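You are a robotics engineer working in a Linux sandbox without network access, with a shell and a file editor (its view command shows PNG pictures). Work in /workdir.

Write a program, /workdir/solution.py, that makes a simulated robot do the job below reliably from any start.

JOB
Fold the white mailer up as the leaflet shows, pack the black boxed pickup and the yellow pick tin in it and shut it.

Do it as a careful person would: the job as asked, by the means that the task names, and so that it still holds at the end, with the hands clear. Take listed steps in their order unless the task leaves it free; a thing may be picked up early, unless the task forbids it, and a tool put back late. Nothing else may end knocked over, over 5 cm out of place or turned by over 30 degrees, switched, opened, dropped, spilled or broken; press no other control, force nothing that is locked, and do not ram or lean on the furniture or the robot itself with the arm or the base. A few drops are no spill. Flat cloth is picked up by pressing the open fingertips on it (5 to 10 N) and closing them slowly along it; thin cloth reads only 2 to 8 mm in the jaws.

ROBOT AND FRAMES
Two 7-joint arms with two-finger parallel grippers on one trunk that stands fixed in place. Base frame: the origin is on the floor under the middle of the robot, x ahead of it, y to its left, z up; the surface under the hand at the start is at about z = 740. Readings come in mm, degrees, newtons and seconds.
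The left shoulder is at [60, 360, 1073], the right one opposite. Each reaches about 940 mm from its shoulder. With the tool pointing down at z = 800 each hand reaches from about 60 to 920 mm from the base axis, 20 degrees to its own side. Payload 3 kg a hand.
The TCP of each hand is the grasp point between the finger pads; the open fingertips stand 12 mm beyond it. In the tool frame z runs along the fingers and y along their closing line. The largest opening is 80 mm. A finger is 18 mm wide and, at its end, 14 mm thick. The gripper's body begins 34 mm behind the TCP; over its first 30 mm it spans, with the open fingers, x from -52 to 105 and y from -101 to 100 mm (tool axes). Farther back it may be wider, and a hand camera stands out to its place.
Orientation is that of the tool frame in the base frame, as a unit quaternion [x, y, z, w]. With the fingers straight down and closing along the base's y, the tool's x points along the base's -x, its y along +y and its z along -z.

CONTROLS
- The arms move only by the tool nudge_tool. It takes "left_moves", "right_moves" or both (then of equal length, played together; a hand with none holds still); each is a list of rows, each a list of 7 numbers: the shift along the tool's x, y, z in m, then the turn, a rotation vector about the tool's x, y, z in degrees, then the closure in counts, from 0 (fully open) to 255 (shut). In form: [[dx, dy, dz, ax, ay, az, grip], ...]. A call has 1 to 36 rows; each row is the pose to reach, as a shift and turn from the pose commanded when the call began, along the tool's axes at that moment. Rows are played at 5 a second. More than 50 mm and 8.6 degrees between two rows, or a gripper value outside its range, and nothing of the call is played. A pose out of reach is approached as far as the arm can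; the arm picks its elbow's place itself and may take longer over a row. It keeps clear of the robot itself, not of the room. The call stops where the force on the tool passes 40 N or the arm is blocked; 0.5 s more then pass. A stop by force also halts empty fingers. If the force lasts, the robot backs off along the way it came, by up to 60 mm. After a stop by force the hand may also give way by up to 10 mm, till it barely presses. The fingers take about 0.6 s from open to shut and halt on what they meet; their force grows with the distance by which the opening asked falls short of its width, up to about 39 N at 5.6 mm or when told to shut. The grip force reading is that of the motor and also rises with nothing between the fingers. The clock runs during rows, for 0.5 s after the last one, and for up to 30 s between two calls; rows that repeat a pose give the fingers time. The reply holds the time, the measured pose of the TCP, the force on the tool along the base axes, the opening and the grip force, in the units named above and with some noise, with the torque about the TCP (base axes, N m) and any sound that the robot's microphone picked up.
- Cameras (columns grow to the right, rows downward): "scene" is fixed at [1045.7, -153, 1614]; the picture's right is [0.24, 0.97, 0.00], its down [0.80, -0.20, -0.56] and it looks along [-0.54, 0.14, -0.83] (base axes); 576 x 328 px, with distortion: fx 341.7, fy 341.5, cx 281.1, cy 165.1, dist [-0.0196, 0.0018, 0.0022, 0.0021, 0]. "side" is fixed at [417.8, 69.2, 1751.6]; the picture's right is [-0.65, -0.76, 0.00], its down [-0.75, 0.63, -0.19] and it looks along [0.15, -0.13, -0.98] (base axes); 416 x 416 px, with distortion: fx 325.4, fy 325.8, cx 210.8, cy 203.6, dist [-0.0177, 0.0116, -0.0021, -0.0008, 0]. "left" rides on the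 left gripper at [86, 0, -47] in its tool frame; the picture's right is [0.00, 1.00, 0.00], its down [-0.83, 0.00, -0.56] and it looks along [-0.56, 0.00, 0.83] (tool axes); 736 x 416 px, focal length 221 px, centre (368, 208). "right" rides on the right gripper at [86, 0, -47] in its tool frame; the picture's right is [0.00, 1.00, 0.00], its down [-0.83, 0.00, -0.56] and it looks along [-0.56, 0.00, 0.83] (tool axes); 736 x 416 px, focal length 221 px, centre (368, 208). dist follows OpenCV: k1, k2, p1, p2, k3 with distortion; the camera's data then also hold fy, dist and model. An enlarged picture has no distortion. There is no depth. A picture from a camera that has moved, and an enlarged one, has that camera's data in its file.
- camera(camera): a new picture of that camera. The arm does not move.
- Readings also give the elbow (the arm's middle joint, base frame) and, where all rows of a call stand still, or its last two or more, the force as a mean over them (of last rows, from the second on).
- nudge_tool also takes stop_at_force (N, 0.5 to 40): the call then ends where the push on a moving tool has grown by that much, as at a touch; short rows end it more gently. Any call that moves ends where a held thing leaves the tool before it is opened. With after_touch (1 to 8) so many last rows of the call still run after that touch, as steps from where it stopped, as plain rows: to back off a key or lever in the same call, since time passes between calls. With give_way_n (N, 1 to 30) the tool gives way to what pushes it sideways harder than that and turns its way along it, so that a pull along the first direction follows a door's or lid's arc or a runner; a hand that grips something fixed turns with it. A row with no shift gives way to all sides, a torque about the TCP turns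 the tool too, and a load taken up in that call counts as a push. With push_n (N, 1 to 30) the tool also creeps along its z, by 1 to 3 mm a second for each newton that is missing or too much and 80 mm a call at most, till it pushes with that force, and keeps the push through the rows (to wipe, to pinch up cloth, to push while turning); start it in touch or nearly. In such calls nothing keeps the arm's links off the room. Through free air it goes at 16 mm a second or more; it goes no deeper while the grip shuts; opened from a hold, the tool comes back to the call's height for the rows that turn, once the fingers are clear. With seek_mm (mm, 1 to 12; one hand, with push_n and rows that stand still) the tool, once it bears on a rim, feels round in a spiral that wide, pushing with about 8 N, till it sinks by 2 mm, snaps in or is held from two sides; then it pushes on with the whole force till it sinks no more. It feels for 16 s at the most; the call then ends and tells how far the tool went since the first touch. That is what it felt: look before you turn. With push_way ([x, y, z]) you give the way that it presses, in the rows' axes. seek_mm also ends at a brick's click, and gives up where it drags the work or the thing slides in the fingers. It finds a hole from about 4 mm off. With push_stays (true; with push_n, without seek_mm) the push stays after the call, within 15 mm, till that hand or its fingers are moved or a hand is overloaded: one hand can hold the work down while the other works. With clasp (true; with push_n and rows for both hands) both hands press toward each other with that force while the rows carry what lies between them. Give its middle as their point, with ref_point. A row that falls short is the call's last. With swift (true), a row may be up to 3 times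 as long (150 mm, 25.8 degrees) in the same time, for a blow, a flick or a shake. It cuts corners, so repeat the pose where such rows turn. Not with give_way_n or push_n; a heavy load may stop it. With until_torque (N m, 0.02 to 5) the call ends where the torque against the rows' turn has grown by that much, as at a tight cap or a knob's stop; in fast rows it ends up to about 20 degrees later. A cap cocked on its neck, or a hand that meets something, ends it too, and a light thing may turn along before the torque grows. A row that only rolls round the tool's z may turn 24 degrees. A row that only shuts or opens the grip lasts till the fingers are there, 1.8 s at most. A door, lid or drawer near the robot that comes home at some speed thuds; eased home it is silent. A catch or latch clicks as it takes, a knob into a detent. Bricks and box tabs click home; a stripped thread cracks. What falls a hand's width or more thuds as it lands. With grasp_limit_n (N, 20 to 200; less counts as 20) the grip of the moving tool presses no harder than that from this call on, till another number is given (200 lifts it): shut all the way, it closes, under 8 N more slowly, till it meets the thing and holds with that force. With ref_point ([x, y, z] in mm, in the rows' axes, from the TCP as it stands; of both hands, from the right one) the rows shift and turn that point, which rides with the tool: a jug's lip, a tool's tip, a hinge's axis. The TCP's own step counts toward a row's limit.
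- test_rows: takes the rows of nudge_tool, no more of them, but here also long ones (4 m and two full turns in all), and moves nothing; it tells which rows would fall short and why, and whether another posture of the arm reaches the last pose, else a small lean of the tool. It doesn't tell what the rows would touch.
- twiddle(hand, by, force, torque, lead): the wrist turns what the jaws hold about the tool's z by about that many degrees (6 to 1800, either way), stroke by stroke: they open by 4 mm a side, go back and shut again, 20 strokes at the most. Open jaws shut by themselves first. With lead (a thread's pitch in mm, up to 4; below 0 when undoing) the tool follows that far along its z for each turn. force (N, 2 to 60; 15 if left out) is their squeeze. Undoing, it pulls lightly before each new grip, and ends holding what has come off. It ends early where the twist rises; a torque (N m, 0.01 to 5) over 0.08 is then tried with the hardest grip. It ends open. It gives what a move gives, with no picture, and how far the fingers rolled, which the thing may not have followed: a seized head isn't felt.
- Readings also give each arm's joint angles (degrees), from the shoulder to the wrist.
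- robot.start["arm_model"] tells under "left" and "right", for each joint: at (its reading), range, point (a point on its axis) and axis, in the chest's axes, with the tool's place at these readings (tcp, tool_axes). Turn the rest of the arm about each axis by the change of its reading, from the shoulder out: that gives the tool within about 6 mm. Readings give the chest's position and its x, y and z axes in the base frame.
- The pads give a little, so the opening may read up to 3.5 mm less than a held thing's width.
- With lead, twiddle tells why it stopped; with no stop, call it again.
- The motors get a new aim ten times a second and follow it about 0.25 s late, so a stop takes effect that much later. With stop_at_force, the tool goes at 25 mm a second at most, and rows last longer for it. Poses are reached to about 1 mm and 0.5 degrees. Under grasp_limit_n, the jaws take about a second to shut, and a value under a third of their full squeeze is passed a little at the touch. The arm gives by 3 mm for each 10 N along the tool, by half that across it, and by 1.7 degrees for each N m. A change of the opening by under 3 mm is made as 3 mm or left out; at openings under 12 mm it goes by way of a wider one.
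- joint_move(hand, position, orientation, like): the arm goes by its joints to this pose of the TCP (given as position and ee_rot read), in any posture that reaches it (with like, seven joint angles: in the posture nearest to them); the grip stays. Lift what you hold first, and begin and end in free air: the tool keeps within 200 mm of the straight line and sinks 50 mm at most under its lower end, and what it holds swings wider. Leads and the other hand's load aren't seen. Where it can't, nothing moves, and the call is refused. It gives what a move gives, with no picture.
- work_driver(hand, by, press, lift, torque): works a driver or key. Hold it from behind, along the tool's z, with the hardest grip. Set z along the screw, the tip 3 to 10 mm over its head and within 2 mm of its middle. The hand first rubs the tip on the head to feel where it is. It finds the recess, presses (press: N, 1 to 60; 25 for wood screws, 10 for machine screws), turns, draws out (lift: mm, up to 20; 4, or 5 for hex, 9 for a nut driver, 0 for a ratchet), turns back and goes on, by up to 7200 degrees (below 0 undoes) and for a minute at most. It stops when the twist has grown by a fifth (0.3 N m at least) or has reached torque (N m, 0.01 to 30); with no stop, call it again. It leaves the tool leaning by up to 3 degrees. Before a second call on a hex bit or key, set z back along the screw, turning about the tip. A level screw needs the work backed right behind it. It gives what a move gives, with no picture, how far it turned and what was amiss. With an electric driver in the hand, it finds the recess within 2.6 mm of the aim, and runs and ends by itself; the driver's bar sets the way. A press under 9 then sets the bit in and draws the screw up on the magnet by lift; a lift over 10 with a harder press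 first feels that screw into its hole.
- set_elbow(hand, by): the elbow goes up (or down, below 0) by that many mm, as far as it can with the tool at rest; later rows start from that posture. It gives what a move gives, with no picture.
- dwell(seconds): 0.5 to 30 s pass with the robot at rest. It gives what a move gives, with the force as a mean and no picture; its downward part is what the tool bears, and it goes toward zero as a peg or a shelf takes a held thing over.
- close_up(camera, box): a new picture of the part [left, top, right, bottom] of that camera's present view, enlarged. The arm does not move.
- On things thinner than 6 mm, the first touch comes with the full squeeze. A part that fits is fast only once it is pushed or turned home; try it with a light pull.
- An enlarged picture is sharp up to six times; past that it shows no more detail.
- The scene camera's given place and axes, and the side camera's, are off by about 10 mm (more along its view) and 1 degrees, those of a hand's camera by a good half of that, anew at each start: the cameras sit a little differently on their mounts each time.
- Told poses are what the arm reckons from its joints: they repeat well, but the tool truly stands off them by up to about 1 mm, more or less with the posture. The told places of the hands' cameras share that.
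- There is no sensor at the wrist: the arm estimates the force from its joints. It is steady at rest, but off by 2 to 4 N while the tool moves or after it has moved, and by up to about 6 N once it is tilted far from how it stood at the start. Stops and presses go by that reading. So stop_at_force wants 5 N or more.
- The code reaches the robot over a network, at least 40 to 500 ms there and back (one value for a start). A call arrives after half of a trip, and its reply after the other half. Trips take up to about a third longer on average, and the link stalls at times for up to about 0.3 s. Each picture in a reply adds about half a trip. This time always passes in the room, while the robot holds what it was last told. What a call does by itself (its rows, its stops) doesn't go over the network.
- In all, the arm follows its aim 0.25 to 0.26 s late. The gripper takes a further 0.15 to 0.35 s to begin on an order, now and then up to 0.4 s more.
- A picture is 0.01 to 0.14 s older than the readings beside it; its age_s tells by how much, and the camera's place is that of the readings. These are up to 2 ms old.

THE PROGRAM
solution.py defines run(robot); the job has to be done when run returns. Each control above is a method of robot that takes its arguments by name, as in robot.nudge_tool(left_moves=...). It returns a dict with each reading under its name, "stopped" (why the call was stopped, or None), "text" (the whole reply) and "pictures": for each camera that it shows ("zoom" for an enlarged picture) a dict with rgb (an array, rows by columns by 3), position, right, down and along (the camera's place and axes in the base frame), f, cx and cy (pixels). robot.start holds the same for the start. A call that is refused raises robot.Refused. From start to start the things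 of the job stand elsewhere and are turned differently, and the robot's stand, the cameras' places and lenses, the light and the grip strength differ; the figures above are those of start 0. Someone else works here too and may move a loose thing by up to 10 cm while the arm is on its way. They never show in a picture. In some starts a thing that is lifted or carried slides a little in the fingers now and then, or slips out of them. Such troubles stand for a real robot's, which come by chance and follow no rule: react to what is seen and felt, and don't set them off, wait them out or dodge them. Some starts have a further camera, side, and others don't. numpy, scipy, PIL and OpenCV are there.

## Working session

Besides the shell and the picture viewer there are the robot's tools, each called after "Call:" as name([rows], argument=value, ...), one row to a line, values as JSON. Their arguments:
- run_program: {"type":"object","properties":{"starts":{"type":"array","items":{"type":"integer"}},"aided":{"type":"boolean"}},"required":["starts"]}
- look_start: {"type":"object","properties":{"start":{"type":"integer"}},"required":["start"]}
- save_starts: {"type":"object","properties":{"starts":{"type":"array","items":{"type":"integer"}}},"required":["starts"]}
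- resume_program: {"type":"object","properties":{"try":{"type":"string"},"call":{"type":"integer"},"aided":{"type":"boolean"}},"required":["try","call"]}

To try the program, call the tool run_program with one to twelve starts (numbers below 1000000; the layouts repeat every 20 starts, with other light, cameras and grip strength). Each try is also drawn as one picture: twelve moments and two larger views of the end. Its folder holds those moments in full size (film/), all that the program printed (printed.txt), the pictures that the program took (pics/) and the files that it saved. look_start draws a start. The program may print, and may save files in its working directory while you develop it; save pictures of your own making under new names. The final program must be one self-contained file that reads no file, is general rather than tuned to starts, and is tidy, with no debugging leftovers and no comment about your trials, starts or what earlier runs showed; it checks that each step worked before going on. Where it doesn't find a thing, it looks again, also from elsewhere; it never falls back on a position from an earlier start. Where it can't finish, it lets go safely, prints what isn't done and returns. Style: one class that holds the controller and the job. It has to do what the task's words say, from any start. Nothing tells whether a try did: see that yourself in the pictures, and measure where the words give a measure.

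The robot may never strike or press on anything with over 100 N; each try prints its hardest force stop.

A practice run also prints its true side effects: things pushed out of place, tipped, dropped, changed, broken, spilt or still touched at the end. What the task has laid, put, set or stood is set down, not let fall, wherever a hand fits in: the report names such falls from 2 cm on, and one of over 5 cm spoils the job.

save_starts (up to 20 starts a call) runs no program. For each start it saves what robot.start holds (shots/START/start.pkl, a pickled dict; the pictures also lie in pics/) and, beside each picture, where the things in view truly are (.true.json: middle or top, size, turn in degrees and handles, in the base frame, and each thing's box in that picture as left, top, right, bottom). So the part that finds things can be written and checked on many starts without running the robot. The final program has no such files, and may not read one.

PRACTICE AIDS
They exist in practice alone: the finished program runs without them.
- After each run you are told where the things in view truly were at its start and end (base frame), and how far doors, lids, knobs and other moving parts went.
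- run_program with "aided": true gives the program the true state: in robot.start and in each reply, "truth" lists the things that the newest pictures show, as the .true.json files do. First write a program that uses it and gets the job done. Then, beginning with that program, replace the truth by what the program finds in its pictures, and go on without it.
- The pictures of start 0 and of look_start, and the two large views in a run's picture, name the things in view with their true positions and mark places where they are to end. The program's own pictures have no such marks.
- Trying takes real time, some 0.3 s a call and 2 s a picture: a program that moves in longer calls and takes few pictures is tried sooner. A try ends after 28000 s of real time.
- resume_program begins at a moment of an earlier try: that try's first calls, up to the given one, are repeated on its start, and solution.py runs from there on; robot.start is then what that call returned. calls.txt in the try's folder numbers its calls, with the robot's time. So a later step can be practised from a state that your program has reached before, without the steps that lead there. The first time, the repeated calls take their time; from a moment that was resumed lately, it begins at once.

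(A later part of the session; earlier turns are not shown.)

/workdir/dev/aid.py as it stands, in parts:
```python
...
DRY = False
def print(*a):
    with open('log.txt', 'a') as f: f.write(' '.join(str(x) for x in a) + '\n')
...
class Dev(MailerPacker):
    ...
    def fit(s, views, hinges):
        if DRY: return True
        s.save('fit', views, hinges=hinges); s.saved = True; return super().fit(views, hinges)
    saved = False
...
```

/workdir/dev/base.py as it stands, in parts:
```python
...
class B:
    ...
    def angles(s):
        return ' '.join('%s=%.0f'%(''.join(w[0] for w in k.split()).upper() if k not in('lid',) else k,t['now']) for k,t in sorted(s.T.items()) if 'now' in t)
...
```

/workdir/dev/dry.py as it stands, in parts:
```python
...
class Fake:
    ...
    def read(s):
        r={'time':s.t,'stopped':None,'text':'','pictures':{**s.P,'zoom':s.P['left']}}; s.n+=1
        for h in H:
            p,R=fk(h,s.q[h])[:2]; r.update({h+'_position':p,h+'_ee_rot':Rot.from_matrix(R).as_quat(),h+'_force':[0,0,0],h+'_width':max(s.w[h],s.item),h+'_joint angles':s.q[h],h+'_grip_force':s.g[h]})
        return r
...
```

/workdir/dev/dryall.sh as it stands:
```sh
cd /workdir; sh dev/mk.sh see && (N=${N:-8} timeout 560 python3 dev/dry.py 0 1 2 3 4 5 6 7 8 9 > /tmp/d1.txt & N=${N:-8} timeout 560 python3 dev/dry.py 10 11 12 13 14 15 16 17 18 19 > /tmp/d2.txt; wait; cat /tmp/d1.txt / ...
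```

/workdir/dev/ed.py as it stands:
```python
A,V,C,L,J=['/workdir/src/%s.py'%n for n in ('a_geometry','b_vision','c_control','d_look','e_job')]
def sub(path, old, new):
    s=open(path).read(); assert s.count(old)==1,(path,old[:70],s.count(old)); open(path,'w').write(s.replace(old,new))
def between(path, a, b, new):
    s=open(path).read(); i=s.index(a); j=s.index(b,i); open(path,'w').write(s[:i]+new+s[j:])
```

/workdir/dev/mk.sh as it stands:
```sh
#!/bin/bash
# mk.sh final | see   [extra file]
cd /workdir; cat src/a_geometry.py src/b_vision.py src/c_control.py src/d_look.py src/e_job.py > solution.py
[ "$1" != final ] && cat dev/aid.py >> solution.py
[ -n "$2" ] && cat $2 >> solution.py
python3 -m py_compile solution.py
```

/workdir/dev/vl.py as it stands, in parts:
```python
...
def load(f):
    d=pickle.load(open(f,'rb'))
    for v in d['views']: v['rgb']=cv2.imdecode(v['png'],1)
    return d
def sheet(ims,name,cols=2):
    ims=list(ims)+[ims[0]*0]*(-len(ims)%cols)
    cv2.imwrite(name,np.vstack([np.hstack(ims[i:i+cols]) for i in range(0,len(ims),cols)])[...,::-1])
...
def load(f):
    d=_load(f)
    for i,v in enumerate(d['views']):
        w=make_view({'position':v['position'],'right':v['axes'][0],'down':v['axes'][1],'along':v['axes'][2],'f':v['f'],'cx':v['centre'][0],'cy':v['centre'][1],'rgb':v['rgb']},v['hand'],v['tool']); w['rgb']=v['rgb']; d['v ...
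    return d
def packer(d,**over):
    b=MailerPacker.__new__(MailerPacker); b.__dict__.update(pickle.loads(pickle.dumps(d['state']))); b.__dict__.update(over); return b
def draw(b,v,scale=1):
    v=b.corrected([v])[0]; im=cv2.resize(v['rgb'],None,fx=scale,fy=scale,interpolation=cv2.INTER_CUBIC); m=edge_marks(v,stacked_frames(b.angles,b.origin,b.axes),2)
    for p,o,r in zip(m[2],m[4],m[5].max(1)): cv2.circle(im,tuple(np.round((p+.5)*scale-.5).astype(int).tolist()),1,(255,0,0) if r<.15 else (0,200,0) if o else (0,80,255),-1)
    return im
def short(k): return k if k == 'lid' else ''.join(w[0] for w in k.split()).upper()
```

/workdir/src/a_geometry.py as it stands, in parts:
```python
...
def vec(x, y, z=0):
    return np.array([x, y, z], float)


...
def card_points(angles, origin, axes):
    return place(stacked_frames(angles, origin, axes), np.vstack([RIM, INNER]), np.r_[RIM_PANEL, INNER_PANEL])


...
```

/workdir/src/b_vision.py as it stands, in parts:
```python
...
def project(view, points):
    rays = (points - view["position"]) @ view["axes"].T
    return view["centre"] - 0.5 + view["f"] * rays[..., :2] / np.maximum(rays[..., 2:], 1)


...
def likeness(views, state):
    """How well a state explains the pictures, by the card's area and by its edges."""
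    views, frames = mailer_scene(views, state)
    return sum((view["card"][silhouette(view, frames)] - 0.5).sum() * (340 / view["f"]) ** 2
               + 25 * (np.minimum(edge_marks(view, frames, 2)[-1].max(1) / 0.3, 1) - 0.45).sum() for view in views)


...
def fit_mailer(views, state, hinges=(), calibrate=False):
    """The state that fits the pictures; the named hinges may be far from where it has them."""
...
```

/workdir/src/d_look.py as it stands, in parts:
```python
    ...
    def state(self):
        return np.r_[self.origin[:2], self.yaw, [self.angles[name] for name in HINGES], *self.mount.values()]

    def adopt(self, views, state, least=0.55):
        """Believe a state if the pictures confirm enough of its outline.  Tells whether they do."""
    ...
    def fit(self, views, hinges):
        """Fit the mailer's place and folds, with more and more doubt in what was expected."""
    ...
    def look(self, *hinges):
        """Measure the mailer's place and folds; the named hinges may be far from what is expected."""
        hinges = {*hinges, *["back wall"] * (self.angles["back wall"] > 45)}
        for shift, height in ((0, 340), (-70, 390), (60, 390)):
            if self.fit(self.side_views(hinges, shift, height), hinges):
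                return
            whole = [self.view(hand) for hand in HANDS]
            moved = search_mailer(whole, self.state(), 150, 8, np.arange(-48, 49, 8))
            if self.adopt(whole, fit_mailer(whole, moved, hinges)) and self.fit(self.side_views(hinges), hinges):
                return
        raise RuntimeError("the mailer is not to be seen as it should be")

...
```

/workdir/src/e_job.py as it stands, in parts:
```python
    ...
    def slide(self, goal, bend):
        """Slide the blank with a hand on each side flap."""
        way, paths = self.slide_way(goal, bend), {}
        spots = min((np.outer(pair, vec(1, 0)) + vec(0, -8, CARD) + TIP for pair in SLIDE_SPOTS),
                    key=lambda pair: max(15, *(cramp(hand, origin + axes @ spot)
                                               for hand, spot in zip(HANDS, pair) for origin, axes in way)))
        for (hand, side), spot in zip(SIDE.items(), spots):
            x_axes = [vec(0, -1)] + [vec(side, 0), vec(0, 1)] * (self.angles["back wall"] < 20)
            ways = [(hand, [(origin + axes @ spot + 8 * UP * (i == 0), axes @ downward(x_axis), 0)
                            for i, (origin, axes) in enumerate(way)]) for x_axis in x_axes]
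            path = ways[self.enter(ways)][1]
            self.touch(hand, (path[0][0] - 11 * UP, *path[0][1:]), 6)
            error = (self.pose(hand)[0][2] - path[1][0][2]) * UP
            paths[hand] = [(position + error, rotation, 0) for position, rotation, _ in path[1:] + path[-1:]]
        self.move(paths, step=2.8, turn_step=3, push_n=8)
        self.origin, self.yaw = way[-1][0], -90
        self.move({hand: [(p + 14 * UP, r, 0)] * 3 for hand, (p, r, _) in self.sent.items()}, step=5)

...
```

Call:
run_program(starts=[21,24,29,32,33,34], aided=true)

```text
start 21: the program ran to its end; ended at 21 s after 13 calls; force stops 0; side effects: none; picture: runs/096_start21/film.png
truly, at the start (base frame, mm): white mailer middle [405.0, 93.0, 741.0], turned -86.0 degrees; black boxed pickup middle [484.0, 348.0, 749.0], turned -71.0 degrees; white mailer inside top [409.0, 94.0, 743.0], turned -86.0 degrees; yellow pick tin middle [458.0, -303.0, 748.0], turned -120.0 degrees; white mailer left inner wall middle [393.0, 276.0, 741.0], turned to 0.0 degrees (shut 90.0, open 0.0); white mailer left wall top middle [395.0, 244.0, 741.0], turned to 0.0 degrees (shut 90.0, open 0.0); white mailer left back ear middle [480.0, 207.0, 741.0], turned to 0.0 degrees (shut 90.0, open 0.0); white mailer left outer wall middle [397.0, 211.0, 741.0], turned to -0.0 degrees (shut 90.0, open 0.0); white mailer right lid wing middle [577.0, 6.0, 741.0], turned to 0.0 degrees (shut 90.0, open 0.0); white mailer left lid wing middle [564.0, 203.0, 741.0], turned to 0.0 degrees (shut 90.0, open 0.0); white mailer right inner wall middle [417.0, -89.0, 741.0], turned to 0.0 degrees (shut 90.0, open 0.0); white mailer right back ear middle [494.0, -9.0, 741.0],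 turned to 0.0 degrees (shut 90.0, open 0.0); mailer leaflet middle [843.0, 5.0, 873.0], turned -92.0 degrees; white mailer left front ear middle [316.0, 196.0, 741.0], turned to -0.0 degrees (shut 90.0, open 0.0); white mailer right wall top middle [415.0, -57.0, 741.0], turned to 0.0 degrees (shut 90.0, open 0.0); white mailer right outer wall middle [413.0, -24.0, 741.0], turned to -0.0 degrees (shut 90.0, open 0.0)
truly, at the end (base frame, mm): white mailer middle [405.0, 93.0, 741.0], turned -86.0 degrees; black boxed pickup middle [484.0, 348.0, 749.0], turned -71.0 degrees; white mailer inside top [409.0, 94.0, 743.0], turned -86.0 degrees; yellow pick tin middle [458.0, -303.0, 748.0], turned -120.0 degrees; white mailer left inner wall middle [393.0, 276.0, 741.0], turned to 0.0 degrees (shut 90.0, open 0.0); white mailer left wall top middle [395.0, 244.0, 741.0], turned to 0.0 degrees (shut 90.0, open 0.0); white mailer right inner wall middle [417.0, -89.0, 741.0], turned to 0.0 degrees (shut 90.0, open 0.0); white mailer left outer wall middle [397.0, 211.0, 741.0], turned to -0.0 degrees (shut 90.0, open 0.0); white mailer right back ear middle [494.0, -9.0, 741.0], turned to 0.0 degrees (shut 90.0, open 0.0); white mailer right wall top middle [415.0, -57.0, 741.0], turned to 0.0 degrees (shut 90.0, open 0.0); white mailer left back ear middle [480.0, 207.0, 741.0], turned to 0.0 degrees (shut 90.0, open 0.0); white mailer right outer wall middle [413.0, -24.0, 741.0], turned to -0.0 degrees (shut 90.0, open 0.0); white mailer right lid wing middle [577.0, 6.0, 741.0], turned to 0.0 degrees (shut 90.0, open 0.0); white mailer left front ear middle [316.0, 196.0, 741.0], turned to -0.0 degrees (shut 90.0, open 0.0); white mailer left lid wing middle [564.0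, 203.0, 741.0], turned to 0.0 degrees (shut 90.0, open 0.0); white mailer right front ear middle [330.0, -20.0, 741.0], turned to -0.0 degrees (shut 90.0, open 0.0)
truly, parts that move: white mailer left inner wall turns from 90 (shut) to 0 (open) degrees: 0 at the start, 0 to 0 on the way, 0 at the end; white mailer left wall top turns from 90 (shut) to 0 (open) degrees: 0 at the start, 0 to 0 on the way, 0 at the end; white mailer left back ear turns from 90 (shut) to 0 (open) degrees: 0 at the start, 0 to 0 on the way, 0 at the end; white mailer left outer wall turns from 90 (shut) to 0 (open) degrees: -0 at the start, -0 to -0 on the way, -0 at the end; white mailer right lid wing turns from 90 (shut) to 0 (open) degrees: 0 at the start, 0 to 0 on the way, 0 at the end; white mailer left lid wing turns from 90 (shut) to 0 (open) degrees: 0 at the start, 0 to 0 on the way, 0 at the end; white mailer right inner wall turns from 90 (shut) to 0 (open) degrees: 0 at the start, 0 to 0 on the way, 0 at the end; white mailer right back ear turns from 90 (shut) to 0 (open) degrees: 0 at the start, 0 to 0 on the way, 0 at the end

start 24: the program ran to its end; ended at 20 s after 13 calls; force stops 0; side effects: none; picture: runs/096_start24/film.png
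truly, at the start (base frame, mm): white mailer middle [379.0, 7.0, 741.0], turned -36.0 degrees; black boxed pickup middle [352.0, 351.0, 749.0], turned 10.0 degrees; white mailer inside top [381.0, 10.0, 743.0], turned -36.0 degrees; yellow pick tin middle [411.0, -299.0, 748.0], turned -122.0 degrees; white mailer right inner wall middle [527.0, -101.0, 741.0], turned to 0.0 degrees (shut 90.0, open 0.0); white mailer tuck flap middle [522.0, 204.0, 741.0], turned to -0.0 degrees (shut 90.0, open 0.0); white mailer right wall top middle [501.0, -82.0, 741.0], turned to 0.0 degrees (shut 90.0, open 0.0); white mailer right front ear middle [418.0, -124.0, 741.0], turned to -0.0 degrees (shut 90.0, open 0.0); white mailer right outer wall middle [474.0, -63.0, 741.0], turned to -0.0 degrees (shut 90.0, open 0.0); white mailer lid middle [476.0, 141.0, 741.0], turned to -0.0 degrees (shut 90.0, open 0.0); white mailer right lid wing middle [556.0, 83.0, 741.0], turned to 0.0 degrees (shut 90.0, open 0.0); mailer leaflet middle [739.0, -20.0, 873.0], turned -97.0 degrees; white mailer right back ear middle [515.0, 9.0, 741.0], turned to 0.0 degrees (shut 90.0, open 0.0); white mailer left lid wing middle [397.0, 199.0, 741.0], turned to 0.0 degrees (shut 90.0, open 0.0); white mailer front wall middle [330.0, -60.0, 741.0], turned to 0.0 degrees (shut 90.0, open 0.0); white mailer back wall middle [428.0, 74.0, 741.0], turned to -0.0 degrees (shut 90.0, open 0.0)
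truly, at the end (base frame, mm): white mailer middle [379.0, 7.0, 741.0], turned -36.0 degrees; black boxed pickup middle [352.0, 351.0, 749.0], turned 10.0 degrees; white mailer inside top [381.0, 10.0, 743.0], turned -36.0 degrees; yellow pick tin middle [411.0, -299.0, 748.0], turned -122.0 degrees; white mailer left lid wing middle [397.0, 199.0, 741.0], turned to 0.0 degrees (shut 90.0, open 0.0); white mailer right front ear middle [418.0, -124.0, 741.0], turned to -0.0 degrees (shut 90.0, open 0.0); white mailer left back ear middle [339.0, 137.0, 741.0], turned to 0.0 degrees (shut 90.0, open 0.0); white mailer lid middle [476.0, 141.0, 741.0], turned to -0.0 degrees (shut 90.0, open 0.0); white mailer right inner wall middle [527.0, -101.0, 741.0], turned to 0.0 degrees (shut 90.0, open 0.0); white mailer tuck flap middle [522.0, 204.0, 741.0], turned to -0.0 degrees (shut 90.0, open 0.0); white mailer right wall top middle [501.0, -82.0, 741.0], turned to 0.0 degrees (shut 90.0, open 0.0); white mailer right outer wall middle [474.0, -63.0, 741.0], turned to -0.0 degrees (shut 90.0, open 0.0); white mailer back wall middle [428.0, 74.0, 741.0], turned to -0.0 degrees (shut 90.0, open 0.0); white mailer left outer wall middle [283.0, 76.0, 741.0], turned to -0.0 degrees (shut 90.0, open 0.0); white mailer left wall top middle [257.0, 96.0, 741.0], turned to 0.0 degrees (shut 90.0, open 0.0); white mailer left inner wall middle [231.0, 115.0, 741.0], turned to 0.0 degrees (shut 90.0, open 0.0)
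truly, parts that move: white mailer right inner wall turns from 90 (shut) to 0 (open) degrees: 0 at the start, 0 to 0 on the way, 0 at the end; white mailer tuck flap turns from 90 (shut) to 0 (open) degrees: -0 at the start, -0 to -0 on the way, -0 at the end; white mailer right wall top turns from 90 (shut) to 0 (open) degrees: 0 at the start, 0 to 0 on the way, 0 at the end; white mailer right front ear turns from 90 (shut) to 0 (open) degrees: -0 at the start, -0 to -0 on the way, -0 at the end; white mailer right outer wall turns from 90 (shut) to 0 (open) degrees: -0 at the start, -0 to -0 on the way, -0 at the end; white mailer lid turns from 90 (shut) to 0 (open) degrees: -0 at the start, -0 to -0 on the way, -0 at the end; white mailer right lid wing turns from 90 (shut) to 0 (open) degrees: 0 at the start, 0 to 0 on the way, 0 at the end; white mailer right back ear turns from 90 (shut) to 0 (open) degrees: 0 at the start, 0 to 0 on the way, 0 at the end

start 29: the program ran to its end; ended at 20 s after 13 calls; force stops 0; side effects: none; picture: runs/096_start29/film.png
truly, at the start (base frame, mm): white mailer middle [553.0, 79.0, 741.0], turned -104.0 degrees; black boxed pickup middle [640.0, 369.0, 749.0], turned 36.0 degrees; white mailer inside top [557.0, 78.0, 743.0], turned -104.0 degrees; yellow pick tin middle [644.0, -305.0, 748.0], turned -75.0 degrees; white mailer left front ear middle [500.0, 205.0, 741.0], turned to -0.0 degrees (shut 90.0, open 0.0); white mailer left wall top middle [589.0, 226.0, 741.0], turned to 0.0 degrees (shut 90.0, open 0.0); white mailer left inner wall middle [597.0, 257.0, 741.0], turned to 0.0 degrees (shut 90.0, open 0.0); white mailer left outer wall middle [581.0, 194.0, 741.0], turned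 to -0.0 degrees (shut 90.0, open 0.0); white mailer right inner wall middle [508.0, -98.0, 741.0], turned to 0.0 degrees (shut 90.0, open 0.0); white mailer front wall middle [472.0, 99.0, 741.0], turned to 0.0 degrees (shut 90.0, open 0.0); white mailer left back ear middle [659.0, 165.0, 741.0], turned to 0.0 degrees (shut 90.0, open 0.0); white mailer right wall top middle [516.0, -67.0, 741.0], turned to 0.0 degrees (shut 90.0, open 0.0); white mailer right outer wall middle [524.0, -35.0, 741.0], turned to -0.0 degrees (shut 90.0, open 0.0); white mailer right front ear middle [447.0, -6.0, 741.0], turned to -0.0 degrees (shut 90.0, open 0.0); white mailer right back ear middle [606.0, -46.0, 741.0], turned to 0.0 degrees (shut 90.0, open 0.0); white mailer back wall middle [634.0, 59.0, 741.0], turned to -0.0 degrees (shut 90.0, open 0.0)
truly, at the end (base frame, mm): white mailer middle [553.0, 79.0, 741.0], turned -104.0 degrees; black boxed pickup middle [640.0, 369.0, 749.0], turned 36.0 degrees; white mailer inside top [557.0, 78.0, 743.0], turned -104.0 degrees; yellow pick tin middle [644.0, -305.0, 748.0], turned -75.0 degrees; white mailer left inner wall middle [597.0, 257.0, 741.0], turned to 0.0 degrees (shut 90.0, open 0.0); white mailer left wall top middle [589.0, 226.0, 741.0], turned to 0.0 degrees (shut 90.0, open 0.0); white mailer right lid wing middle [690.0, -57.0, 741.0], turned to 0.0 degrees (shut 90.0, open 0.0); white mailer right back ear middle [606.0, -46.0, 741.0], turned to 0.0 degrees (shut 90.0, open 0.0); white mailer left outer wall middle [581.0, 194.0, 741.0], turned to -0.0 degrees (shut 90.0, open 0.0); white mailer left front ear middle [500.0, 205.0, 741.0], turned to -0.0 degrees (shut 90.0, open 0.0); white mailer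 right inner wall middle [508.0, -98.0, 741.0], turned to 0.0 degrees (shut 90.0, open 0.0); white mailer right wall top middle [516.0, -67.0, 741.0], turned to 0.0 degrees (shut 90.0, open 0.0); white mailer left back ear middle [659.0, 165.0, 741.0], turned to 0.0 degrees (shut 90.0, open 0.0); white mailer right outer wall middle [524.0, -35.0, 741.0], turned to -0.0 degrees (shut 90.0, open 0.0); white mailer lid middle [713.0, 39.0, 741.0], turned to -0.0 degrees (shut 90.0, open 0.0); white mailer back wall middle [634.0, 59.0, 741.0], turned to -0.0 degrees (shut 90.0, open 0.0)
truly, parts that move: white mailer left front ear turns from 90 (shut) to 0 (open) degrees: -0 at the start, -0 to -0 on the way, -0 at the end; white mailer left wall top turns from 90 (shut) to 0 (open) degrees: 0 at the start, 0 to 0 on the way, 0 at the end; white mailer left inner wall turns from 90 (shut) to 0 (open) degrees: 0 at the start, 0 to 0 on the way, 0 at the end; white mailer left outer wall turns from 90 (shut) to 0 (open) degrees: -0 at the start, -0 to -0 on the way, -0 at the end; white mailer right inner wall turns from 90 (shut) to 0 (open) degrees: 0 at the start, 0 to 0 on the way, 0 at the end; white mailer front wall turns from 90 (shut) to 0 (open) degrees: 0 at the start, 0 to 0 on the way, 0 at the end; white mailer left back ear turns from 90 (shut) to 0 (open) degrees: 0 at the start, 0 to 0 on the way, 0 at the end; white mailer right wall top turns from 90 (shut) to 0 (open) degrees: 0 at the start, 0 to 0 on the way, 0 at the end

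start 32: the program ran to its end; ended at 21 s after 13 calls; force stops 0; side effects: none; picture: runs/096_start32/film.png
truly, at the start (base frame, mm): white mailer middle [326.0, -136.0, 741.0], turned -96.0 degrees; black boxed pickup middle [449.0, 160.0, 749.0], turned -12.0 degrees; white mailer inside top [330.0, -136.0, 743.0], turned -96.0 degrees; yellow pick tin middle [430.0, -504.0, 748.0], turned -117.0 degrees; mailer leaflet middle [786.0, -195.0, 873.0], turned -92.0 degrees; white mailer left lid wing middle [501.0, -54.0, 741.0], turned to 0.0 degrees (shut 90.0, open 0.0); white mailer tuck flap middle [569.0, -159.0, 741.0], turned to -0.0 degrees (shut 90.0, open 0.0); white mailer right inner wall middle [309.0, -318.0, 741.0], turned to 0.0 degrees (shut 90.0, open 0.0); white mailer right back ear middle [398.0, -252.0, 741.0], turned to 0.0 degrees (shut 90.0, open 0.0); white mailer right wall top middle [312.0, -286.0, 741.0], turned to 0.0 degrees (shut 90.0, open 0.0); white mailer right lid wing middle [482.0, -250.0, 741.0], turned to 0.0 degrees (shut 90.0, open 0.0); white mailer right outer wall middle [315.0, -253.0, 741.0], turned to -0.0 degrees (shut 90.0, open 0.0); white mailer lid middle [491.0, -152.0, 741.0], turned to -0.0 degrees (shut 90.0, open 0.0); white mailer left back ear middle [418.0, -36.0, 741.0], turned to 0.0 degrees (shut 90.0, open 0.0); white mailer right front ear middle [234.0, -236.0, 741.0], turned to -0.0 degrees (shut 90.0, open 0.0); napkin middle [932.0, 212.0, 758.0], its own corners [[956.0, 321.0, 741.0], [912.0, 239.0, 742.0], [896.0, 80.0, 741.0], [984.0, 189.0, 741.0]], 26% lying open
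truly, at the end (base frame, mm): white mailer middle [326.0, -136.0, 741.0], turned -96.0 degrees; black boxed pickup middle [449.0, 160.0, 749.0], turned -12.0 degrees; white mailer inside top [330.0, -136.0, 743.0], turned -96.0 degrees; yellow pick tin middle [430.0, -504.0, 748.0], turned -117.0 degrees; white mailer left inner wall middle [344.0, 46.0, 741.0], turned to 0.0 degrees (shut 90.0, open 0.0); white mailer left wall top middle [341.0, 14.0, 741.0], turned to 0.0 degrees (shut 90.0, open 0.0); white mailer left outer wall middle [338.0, -19.0, 741.0], turned to -0.0 degrees (shut 90.0, open 0.0); white mailer right back ear middle [398.0, -252.0, 741.0], turned to 0.0 degrees (shut 90.0, open 0.0); white mailer right lid wing middle [482.0, -250.0, 741.0], turned to 0.0 degrees (shut 90.0, open 0.0); white mailer right inner wall middle [309.0, -318.0, 741.0], turned to 0.0 degrees (shut 90.0, open 0.0); white mailer right wall top middle [312.0, -286.0, 741.0], turned to 0.0 degrees (shut 90.0, open 0.0); white mailer left back ear middle [418.0, -36.0, 741.0], turned to 0.0 degrees (shut 90.0, open 0.0); white mailer left front ear middle [255.0, -20.0, 741.0], turned to -0.0 degrees (shut 90.0, open 0.0); white mailer right outer wall middle [315.0, -253.0, 741.0], turned to -0.0 degrees (shut 90.0, open 0.0); white mailer left lid wing middle [501.0, -54.0, 741.0], turned to 0.0 degrees (shut 90.0, open 0.0); white mailer back wall middle [409.0, -144.0, 741.0], turned to -0.0 degrees (shut 90.0, open 0.0)
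truly, parts that move: white mailer left lid wing turns from 90 (shut) to 0 (open) degrees: 0 at the start, 0 to 0 on the way, 0 at the end; white mailer tuck flap turns from 90 (shut) to 0 (open) degrees: -0 at the start, -0 to -0 on the way, -0 at the end; white mailer right inner wall turns from 90 (shut) to 0 (open) degrees: 0 at the start, 0 to 0 on the way, 0 at the end; white mailer right back ear turns from 90 (shut) to 0 (open) degrees: 0 at the start, 0 to 0 on the way, 0 at the end; white mailer right wall top turns from 90 (shut) to 0 (open) degrees: 0 at the start, 0 to 0 on the way, 0 at the end; white mailer right lid wing turns from 90 (shut) to 0 (open) degrees: 0 at the start, 0 to 0 on the way, 0 at the end; white mailer right outer wall turns from 90 (shut) to 0 (open) degrees: -0 at the start, -0 to -0 on the way, -0 at the end; white mailer lid turns from 90 (shut) to 0 (open) degrees: -0 at the start, -0 to -0 on the way, -0 at the end

start 33: the program ran to its end; ended at 24 s after 13 calls; force stops 0; side effects: none; picture: runs/096_start33/film.png
truly, at the start (base frame, mm): white mailer middle [387.0, -48.0, 741.0], turned -63.0 degrees; black boxed pickup middle [454.0, 294.0, 749.0], turned -133.0 degrees; white mailer inside top [390.0, -46.0, 743.0], turned -63.0 degrees; yellow pick tin middle [404.0, -318.0, 748.0], turned -84.0 degrees; white mailer left lid wing middle [491.0, 114.0, 741.0], turned to 0.0 degrees (shut 90.0, open 0.0); white mailer left back ear middle [412.0, 86.0, 741.0], turned to 0.0 degrees (shut 90.0, open 0.0); white mailer lid middle [535.0, 26.0, 741.0], turned to -0.0 degrees (shut 90.0, open 0.0); white mailer tuck flap middle [605.0, 61.0, 741.0], turned to -0.0 degrees (shut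 90.0, open 0.0); white mailer back wall middle [462.0, -11.0, 741.0], turned to -0.0 degrees (shut 90.0, open 0.0); white mailer left outer wall middle [334.0, 57.0, 741.0], turned to -0.0 degrees (shut 90.0, open 0.0); white mailer left wall top middle [319.0, 87.0, 741.0], turned to 0.0 degrees (shut 90.0, open 0.0); white mailer left inner wall middle [305.0, 116.0, 741.0], turned to 0.0 degrees (shut 90.0, open 0.0); white mailer right inner wall middle [469.0, -212.0, 741.0], turned to 0.0 degrees (shut 90.0, open 0.0); white mailer right lid wing middle [579.0, -62.0, 741.0], turned to 0.0 degrees (shut 90.0, open 0.0); white mailer right wall top middle [454.0, -183.0, 741.0], turned to 0.0 degrees (shut 90.0, open 0.0); white mailer right back ear middle [509.0, -109.0, 741.0], turned to 0.0 degrees (shut 90.0, open 0.0)
truly, at the end (base frame, mm): white mailer middle [387.0, -48.0, 741.0], turned -63.0 degrees; black boxed pickup middle [454.0, 294.0, 749.0], turned -133.0 degrees; white mailer inside top [390.0, -46.0, 743.0], turned -63.0 degrees; yellow pick tin middle [404.0, -318.0, 748.0], turned -84.0 degrees; white mailer right inner wall middle [469.0, -212.0, 741.0], turned to 0.0 degrees (shut 90.0, open 0.0); white mailer right wall top middle [454.0, -183.0, 741.0], turned to 0.0 degrees (shut 90.0, open 0.0); white mailer left back ear middle [412.0, 86.0, 741.0], turned to 0.0 degrees (shut 90.0, open 0.0); white mailer left lid wing middle [491.0, 114.0, 741.0], turned to 0.0 degrees (shut 90.0, open 0.0); white mailer right outer wall middle [440.0, -154.0, 741.0], turned to -0.0 degrees (shut 90.0, open 0.0); white mailer left inner wall middle [305.0, 116.0, 741.0], turned to 0.0 degrees (shut 90.0, open 0.0); white mailer left wall top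 middle [319.0, 87.0, 741.0], turned to 0.0 degrees (shut 90.0, open 0.0); white mailer left outer wall middle [334.0, 57.0, 741.0], turned to -0.0 degrees (shut 90.0, open 0.0); white mailer right front ear middle [362.0, -182.0, 741.0], turned to -0.0 degrees (shut 90.0, open 0.0); white mailer right back ear middle [509.0, -109.0, 741.0], turned to 0.0 degrees (shut 90.0, open 0.0); white mailer back wall middle [462.0, -11.0, 741.0], turned to -0.0 degrees (shut 90.0, open 0.0); white mailer lid middle [535.0, 26.0, 741.0], turned to -0.0 degrees (shut 90.0, open 0.0)
truly, parts that move: white mailer left lid wing turns from 90 (shut) to 0 (open) degrees: 0 at the start, 0 to 0 on the way, 0 at the end; white mailer left back ear turns from 90 (shut) to 0 (open) degrees: 0 at the start, 0 to 0 on the way, 0 at the end; white mailer lid turns from 90 (shut) to 0 (open) degrees: -0 at the start, -0 to -0 on the way, -0 at the end; white mailer tuck flap turns from 90 (shut) to 0 (open) degrees: -0 at the start, -0 to -0 on the way, -0 at the end; white mailer back wall turns from 90 (shut) to 0 (open) degrees: -0 at the start, -0 to -0 on the way, -0 at the end; white mailer left outer wall turns from 90 (shut) to 0 (open) degrees: -0 at the start, -0 to -0 on the way, -0 at the end; white mailer left wall top turns from 90 (shut) to 0 (open) degrees: 0 at the start, 0 to 0 on the way, 0 at the end; white mailer left inner wall turns from 90 (shut) to 0 (open) degrees: 0 at the start, 0 to 0 on the way, 0 at the end

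start 34: the program ran to its end; ended at 23 s after 13 calls; force stops 0; side effects: none; picture: runs/096_start34/film.png
truly, at the start (base frame, mm): white mailer middle [383.0, -221.0, 741.0], turned -79.0 degrees; black boxed pickup middle [414.0, 122.0, 749.0], turned -39.0 degrees; white mailer inside top [387.0, -220.0, 743.0], turned -79.0 degrees; yellow pick tin middle [399.0, -518.0, 748.0], turned -103.0 degrees; white mailer left back ear middle [442.0, -99.0, 741.0], turned to 0.0 degrees (shut 90.0, open 0.0); white mailer left lid wing middle [526.0, -92.0, 741.0], turned to 0.0 degrees (shut 90.0, open 0.0); white mailer left outer wall middle [360.0, -106.0, 741.0], turned to -0.0 degrees (shut 90.0, open 0.0); white mailer left wall top middle [353.0, -73.0, 741.0], turned to 0.0 degrees (shut 90.0, open 0.0); white mailer back wall middle [465.0, -205.0, 741.0], turned to -0.0 degrees (shut 90.0, open 0.0); white mailer lid middle [545.0, -189.0, 741.0], turned to -0.0 degrees (shut 90.0, open 0.0); white mailer left inner wall middle [347.0, -42.0, 741.0], turned to 0.0 degrees (shut 90.0, open 0.0); white mailer tuck flap middle [622.0, -173.0, 741.0], turned to -0.0 degrees (shut 90.0, open 0.0); white mailer left front ear middle [281.0, -131.0, 741.0], turned to -0.0 degrees (shut 90.0, open 0.0); white mailer right lid wing middle [565.0, -285.0, 741.0], turned to 0.0 degrees (shut 90.0, open 0.0); white mailer right inner wall middle [419.0, -401.0, 741.0], turned to 0.0 degrees (shut 90.0, open 0.0); white mailer right back ear middle [485.0, -312.0, 741.0], turned to 0.0 degrees (shut 90.0, open 0.0)
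truly, at the end (base frame, mm): white mailer middle [383.0, -221.0, 741.0], turned -79.0 degrees; black boxed pickup middle [414.0, 122.0, 749.0], turned -39.0 degrees; white mailer inside top [387.0, -220.0, 743.0], turned -79.0 degrees; yellow pick tin middle [399.0, -518.0, 748.0], turned -103.0 degrees; white mailer right inner wall middle [419.0, -401.0, 741.0], turned to 0.0 degrees (shut 90.0, open 0.0); white mailer left inner wall middle [347.0, -42.0, 741.0], turned to 0.0 degrees (shut 90.0, open 0.0); white mailer left wall top middle [353.0, -73.0, 741.0], turned to 0.0 degrees (shut 90.0, open 0.0); white mailer right wall top middle [413.0, -369.0, 741.0], turned to 0.0 degrees (shut 90.0, open 0.0); white mailer left back ear middle [442.0, -99.0, 741.0], turned to 0.0 degrees (shut 90.0, open 0.0); white mailer left outer wall middle [360.0, -106.0, 741.0], turned to -0.0 degrees (shut 90.0, open 0.0); white mailer right outer wall middle [406.0, -337.0, 741.0], turned to -0.0 degrees (shut 90.0, open 0.0); white mailer right back ear middle [485.0, -312.0, 741.0], turned to 0.0 degrees (shut 90.0, open 0.0); white mailer left lid wing middle [526.0, -92.0, 741.0], turned to 0.0 degrees (shut 90.0, open 0.0); white mailer right lid wing middle [565.0, -285.0, 741.0], turned to 0.0 degrees (shut 90.0, open 0.0); white mailer left front ear middle [281.0, -131.0, 741.0], turned to -0.0 degrees (shut 90.0, open 0.0); white mailer right front ear middle [324.0, -344.0, 741.0], turned to -0.0 degrees (shut 90.0, open 0.0)
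truly, parts that move: white mailer left back ear turns from 90 (shut) to 0 (open) degrees: 0 at the start, 0 to 0 on the way, 0 at the end; white mailer left lid wing turns from 90 (shut) to 0 (open) degrees: 0 at the start, 0 to 0 on the way, 0 at the end; white mailer left outer wall turns from 90 (shut) to 0 (open) degrees: -0 at the start, -0 to -0 on the way, -0 at the end; white mailer left wall top turns from 90 (shut) to 0 (open) degrees: 0 at the start, 0 to 0 on the way, 0 at the end; white mailer back wall turns from 90 (shut) to 0 (open) degrees: -0 at the start, -0 to -0 on the way, -0 at the end; white mailer lid turns from 90 (shut) to 0 (open) degrees: -0 at the start, -0 to -0 on the way, -0 at the end; white mailer left inner wall turns from 90 (shut) to 0 (open) degrees: 0 at the start, 0 to 0 on the way, 0 at the end; white mailer tuck flap turns from 90 (shut) to 0 (open) degrees: -0 at the start, -0 to -0 on the way, -0 at the end
```

```bash
cd /workdir && cat runs/096_start21/log.txt runs/096_start24/log.txt
```

```text
  >1 406,97,-86  q1.00 ERR [1.1 3.6] -0.3
  >2 406,92,-86  q1.00
  items3 pickup err [-2.6 -3.8] -1 pick tin err [2.4 2.2] -0
#13 slide [360.1 -20. ]
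Not done: can't multiply sequence by non-int of type 'numpy.bool'; the mailer is not packed and shut.
END 21 s cpu 4
  >1 379,5,-36  q1.00
  >2 379,6,-36  q1.00
  items3 pickup err [-2.  -2.6] 0 pick tin err [ 5.  -1.6] -0
#13 slide [274.9 -20. ]
Not done: can't multiply sequence by non-int of type 'numpy.bool'; the mailer is not packed and shut.
END 20 s cpu 4
```

```bash
cd /workdir && PYTHONPATH=dev python3 - <<'E'
from ed import *
sub(L,'''        hinges = {*hinges, *["back wall"] * (self.angles["back wall"] > 45)}
''','''        if self.angles["back wall"] > 45:
            hinges += ("back wall",)
''')
sub(J,'''            x_axes = [vec(0, -1)] + [vec(side, 0), vec(0, 1)] * (self.angles["back wall"] < 20)
''','''            x_axes = [vec(0, -1), vec(side, 0), vec(0, 1)] if self.angles["back wall"] < 20 else [vec(0, -1)]
''')
sub('/workdir/dev/aid.py','        if DRY: return True\n','        if DRY: s.angles = {k: np.float64(v) for k, v in s.angles.items()}; s.yaw = np.float64(s.yaw); return True\n')
E
sh dev/mk.sh see; python3 dev/dry.py 6 4; python3 dev/vt.py 092_start9 19 23
```

```text
6 t=1202 calls=495 cpu=17 
   #12 slide [398.8 -20. ] 
   #116 slide [465. -20.]
4 t=1233 calls=498 cpu=26 
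   #12 slide [275.1 -20. ] 
   #117 slide [423.1   0. ]
19  q0.78 [-1.6 -0.5] 1.1 LWT=2/-1 LIW=4/11 RLW=35/1 6.5s
20  q0.79 [-2.  -0.6] 0.9 LIW=5/11 0.4s
21  q0.79 [-1.  -1.1] 1.0 LIW=6/11 0.4s
22  q0.78 [-1.5 -0.6] 0.4 LIW=6/11 0.4s
23  q0.81 [-0.8 -0.7] 0.7 LBE=81/90 LWT=92/88 LIW=56/92 RLW=37/1 4.4s
```

```bash
cd /workdir && python3 - <<'E'
exec(open('dev/vl.py').read())
ims=[]
d=load(f'runs/092_start9/look019.pkl'); V=d['views']; print(d['hinges'], {short(k):v for k,v in d['true'][2].items() if k in d['fresh']})
for sup in (0.5,0.9):
    b=packer(d,support=sup); b.angles['right lid wing']=0
    if sup<.6: b.adopt(V,fit_mailer(V,b.state(),('back wall','right back ear')),0)
    else: b.fit(V,('back wall','right back ear'))
    print(b.support,likeness(V,b.state()),{short(k):round(v) for k,v in b.angles.items() if abs(v)>2})
    for v in V:
        p=project(v,card_points(b.angles,b.origin,b.axes)); x=int(np.clip((p[:,0].min()+p[:,0].max())-200,0,1472-400)); ims.append(draw(b,v,2)[200:,x:x+400])
sheet(ims,'/tmp/a.png',4)
E
```

```text
('right back ear',) {'lid': 9.2, 'TF': 20.2, 'LFE': -9.7, 'LBE': -6.3, 'LLW': 0.0, 'LWT': -1.4, 'LIW': 10.9, 'RFE': -9.7, 'RBE': 83.4, 'RLW': 0.7, 'RWT': -1.2, 'RIW': 14.3}
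0.7783018867924528 40033.55640484046 {'FW': 86, 'BW': 77, 'lid': 10, 'TF': 21, 'LFE': -9, 'LBE': -6, 'LIW': 6, 'RFE': -9, 'RBE': 84, 'RIW': 13}
0.7783018867924528 40033.543207810806 {'FW': 86, 'BW': 77, 'lid': 10, 'TF': 21, 'LFE': -9, 'LBE': -6, 'LIW': 6, 'RFE': -9, 'RBE': 84, 'RIW': 13}
```

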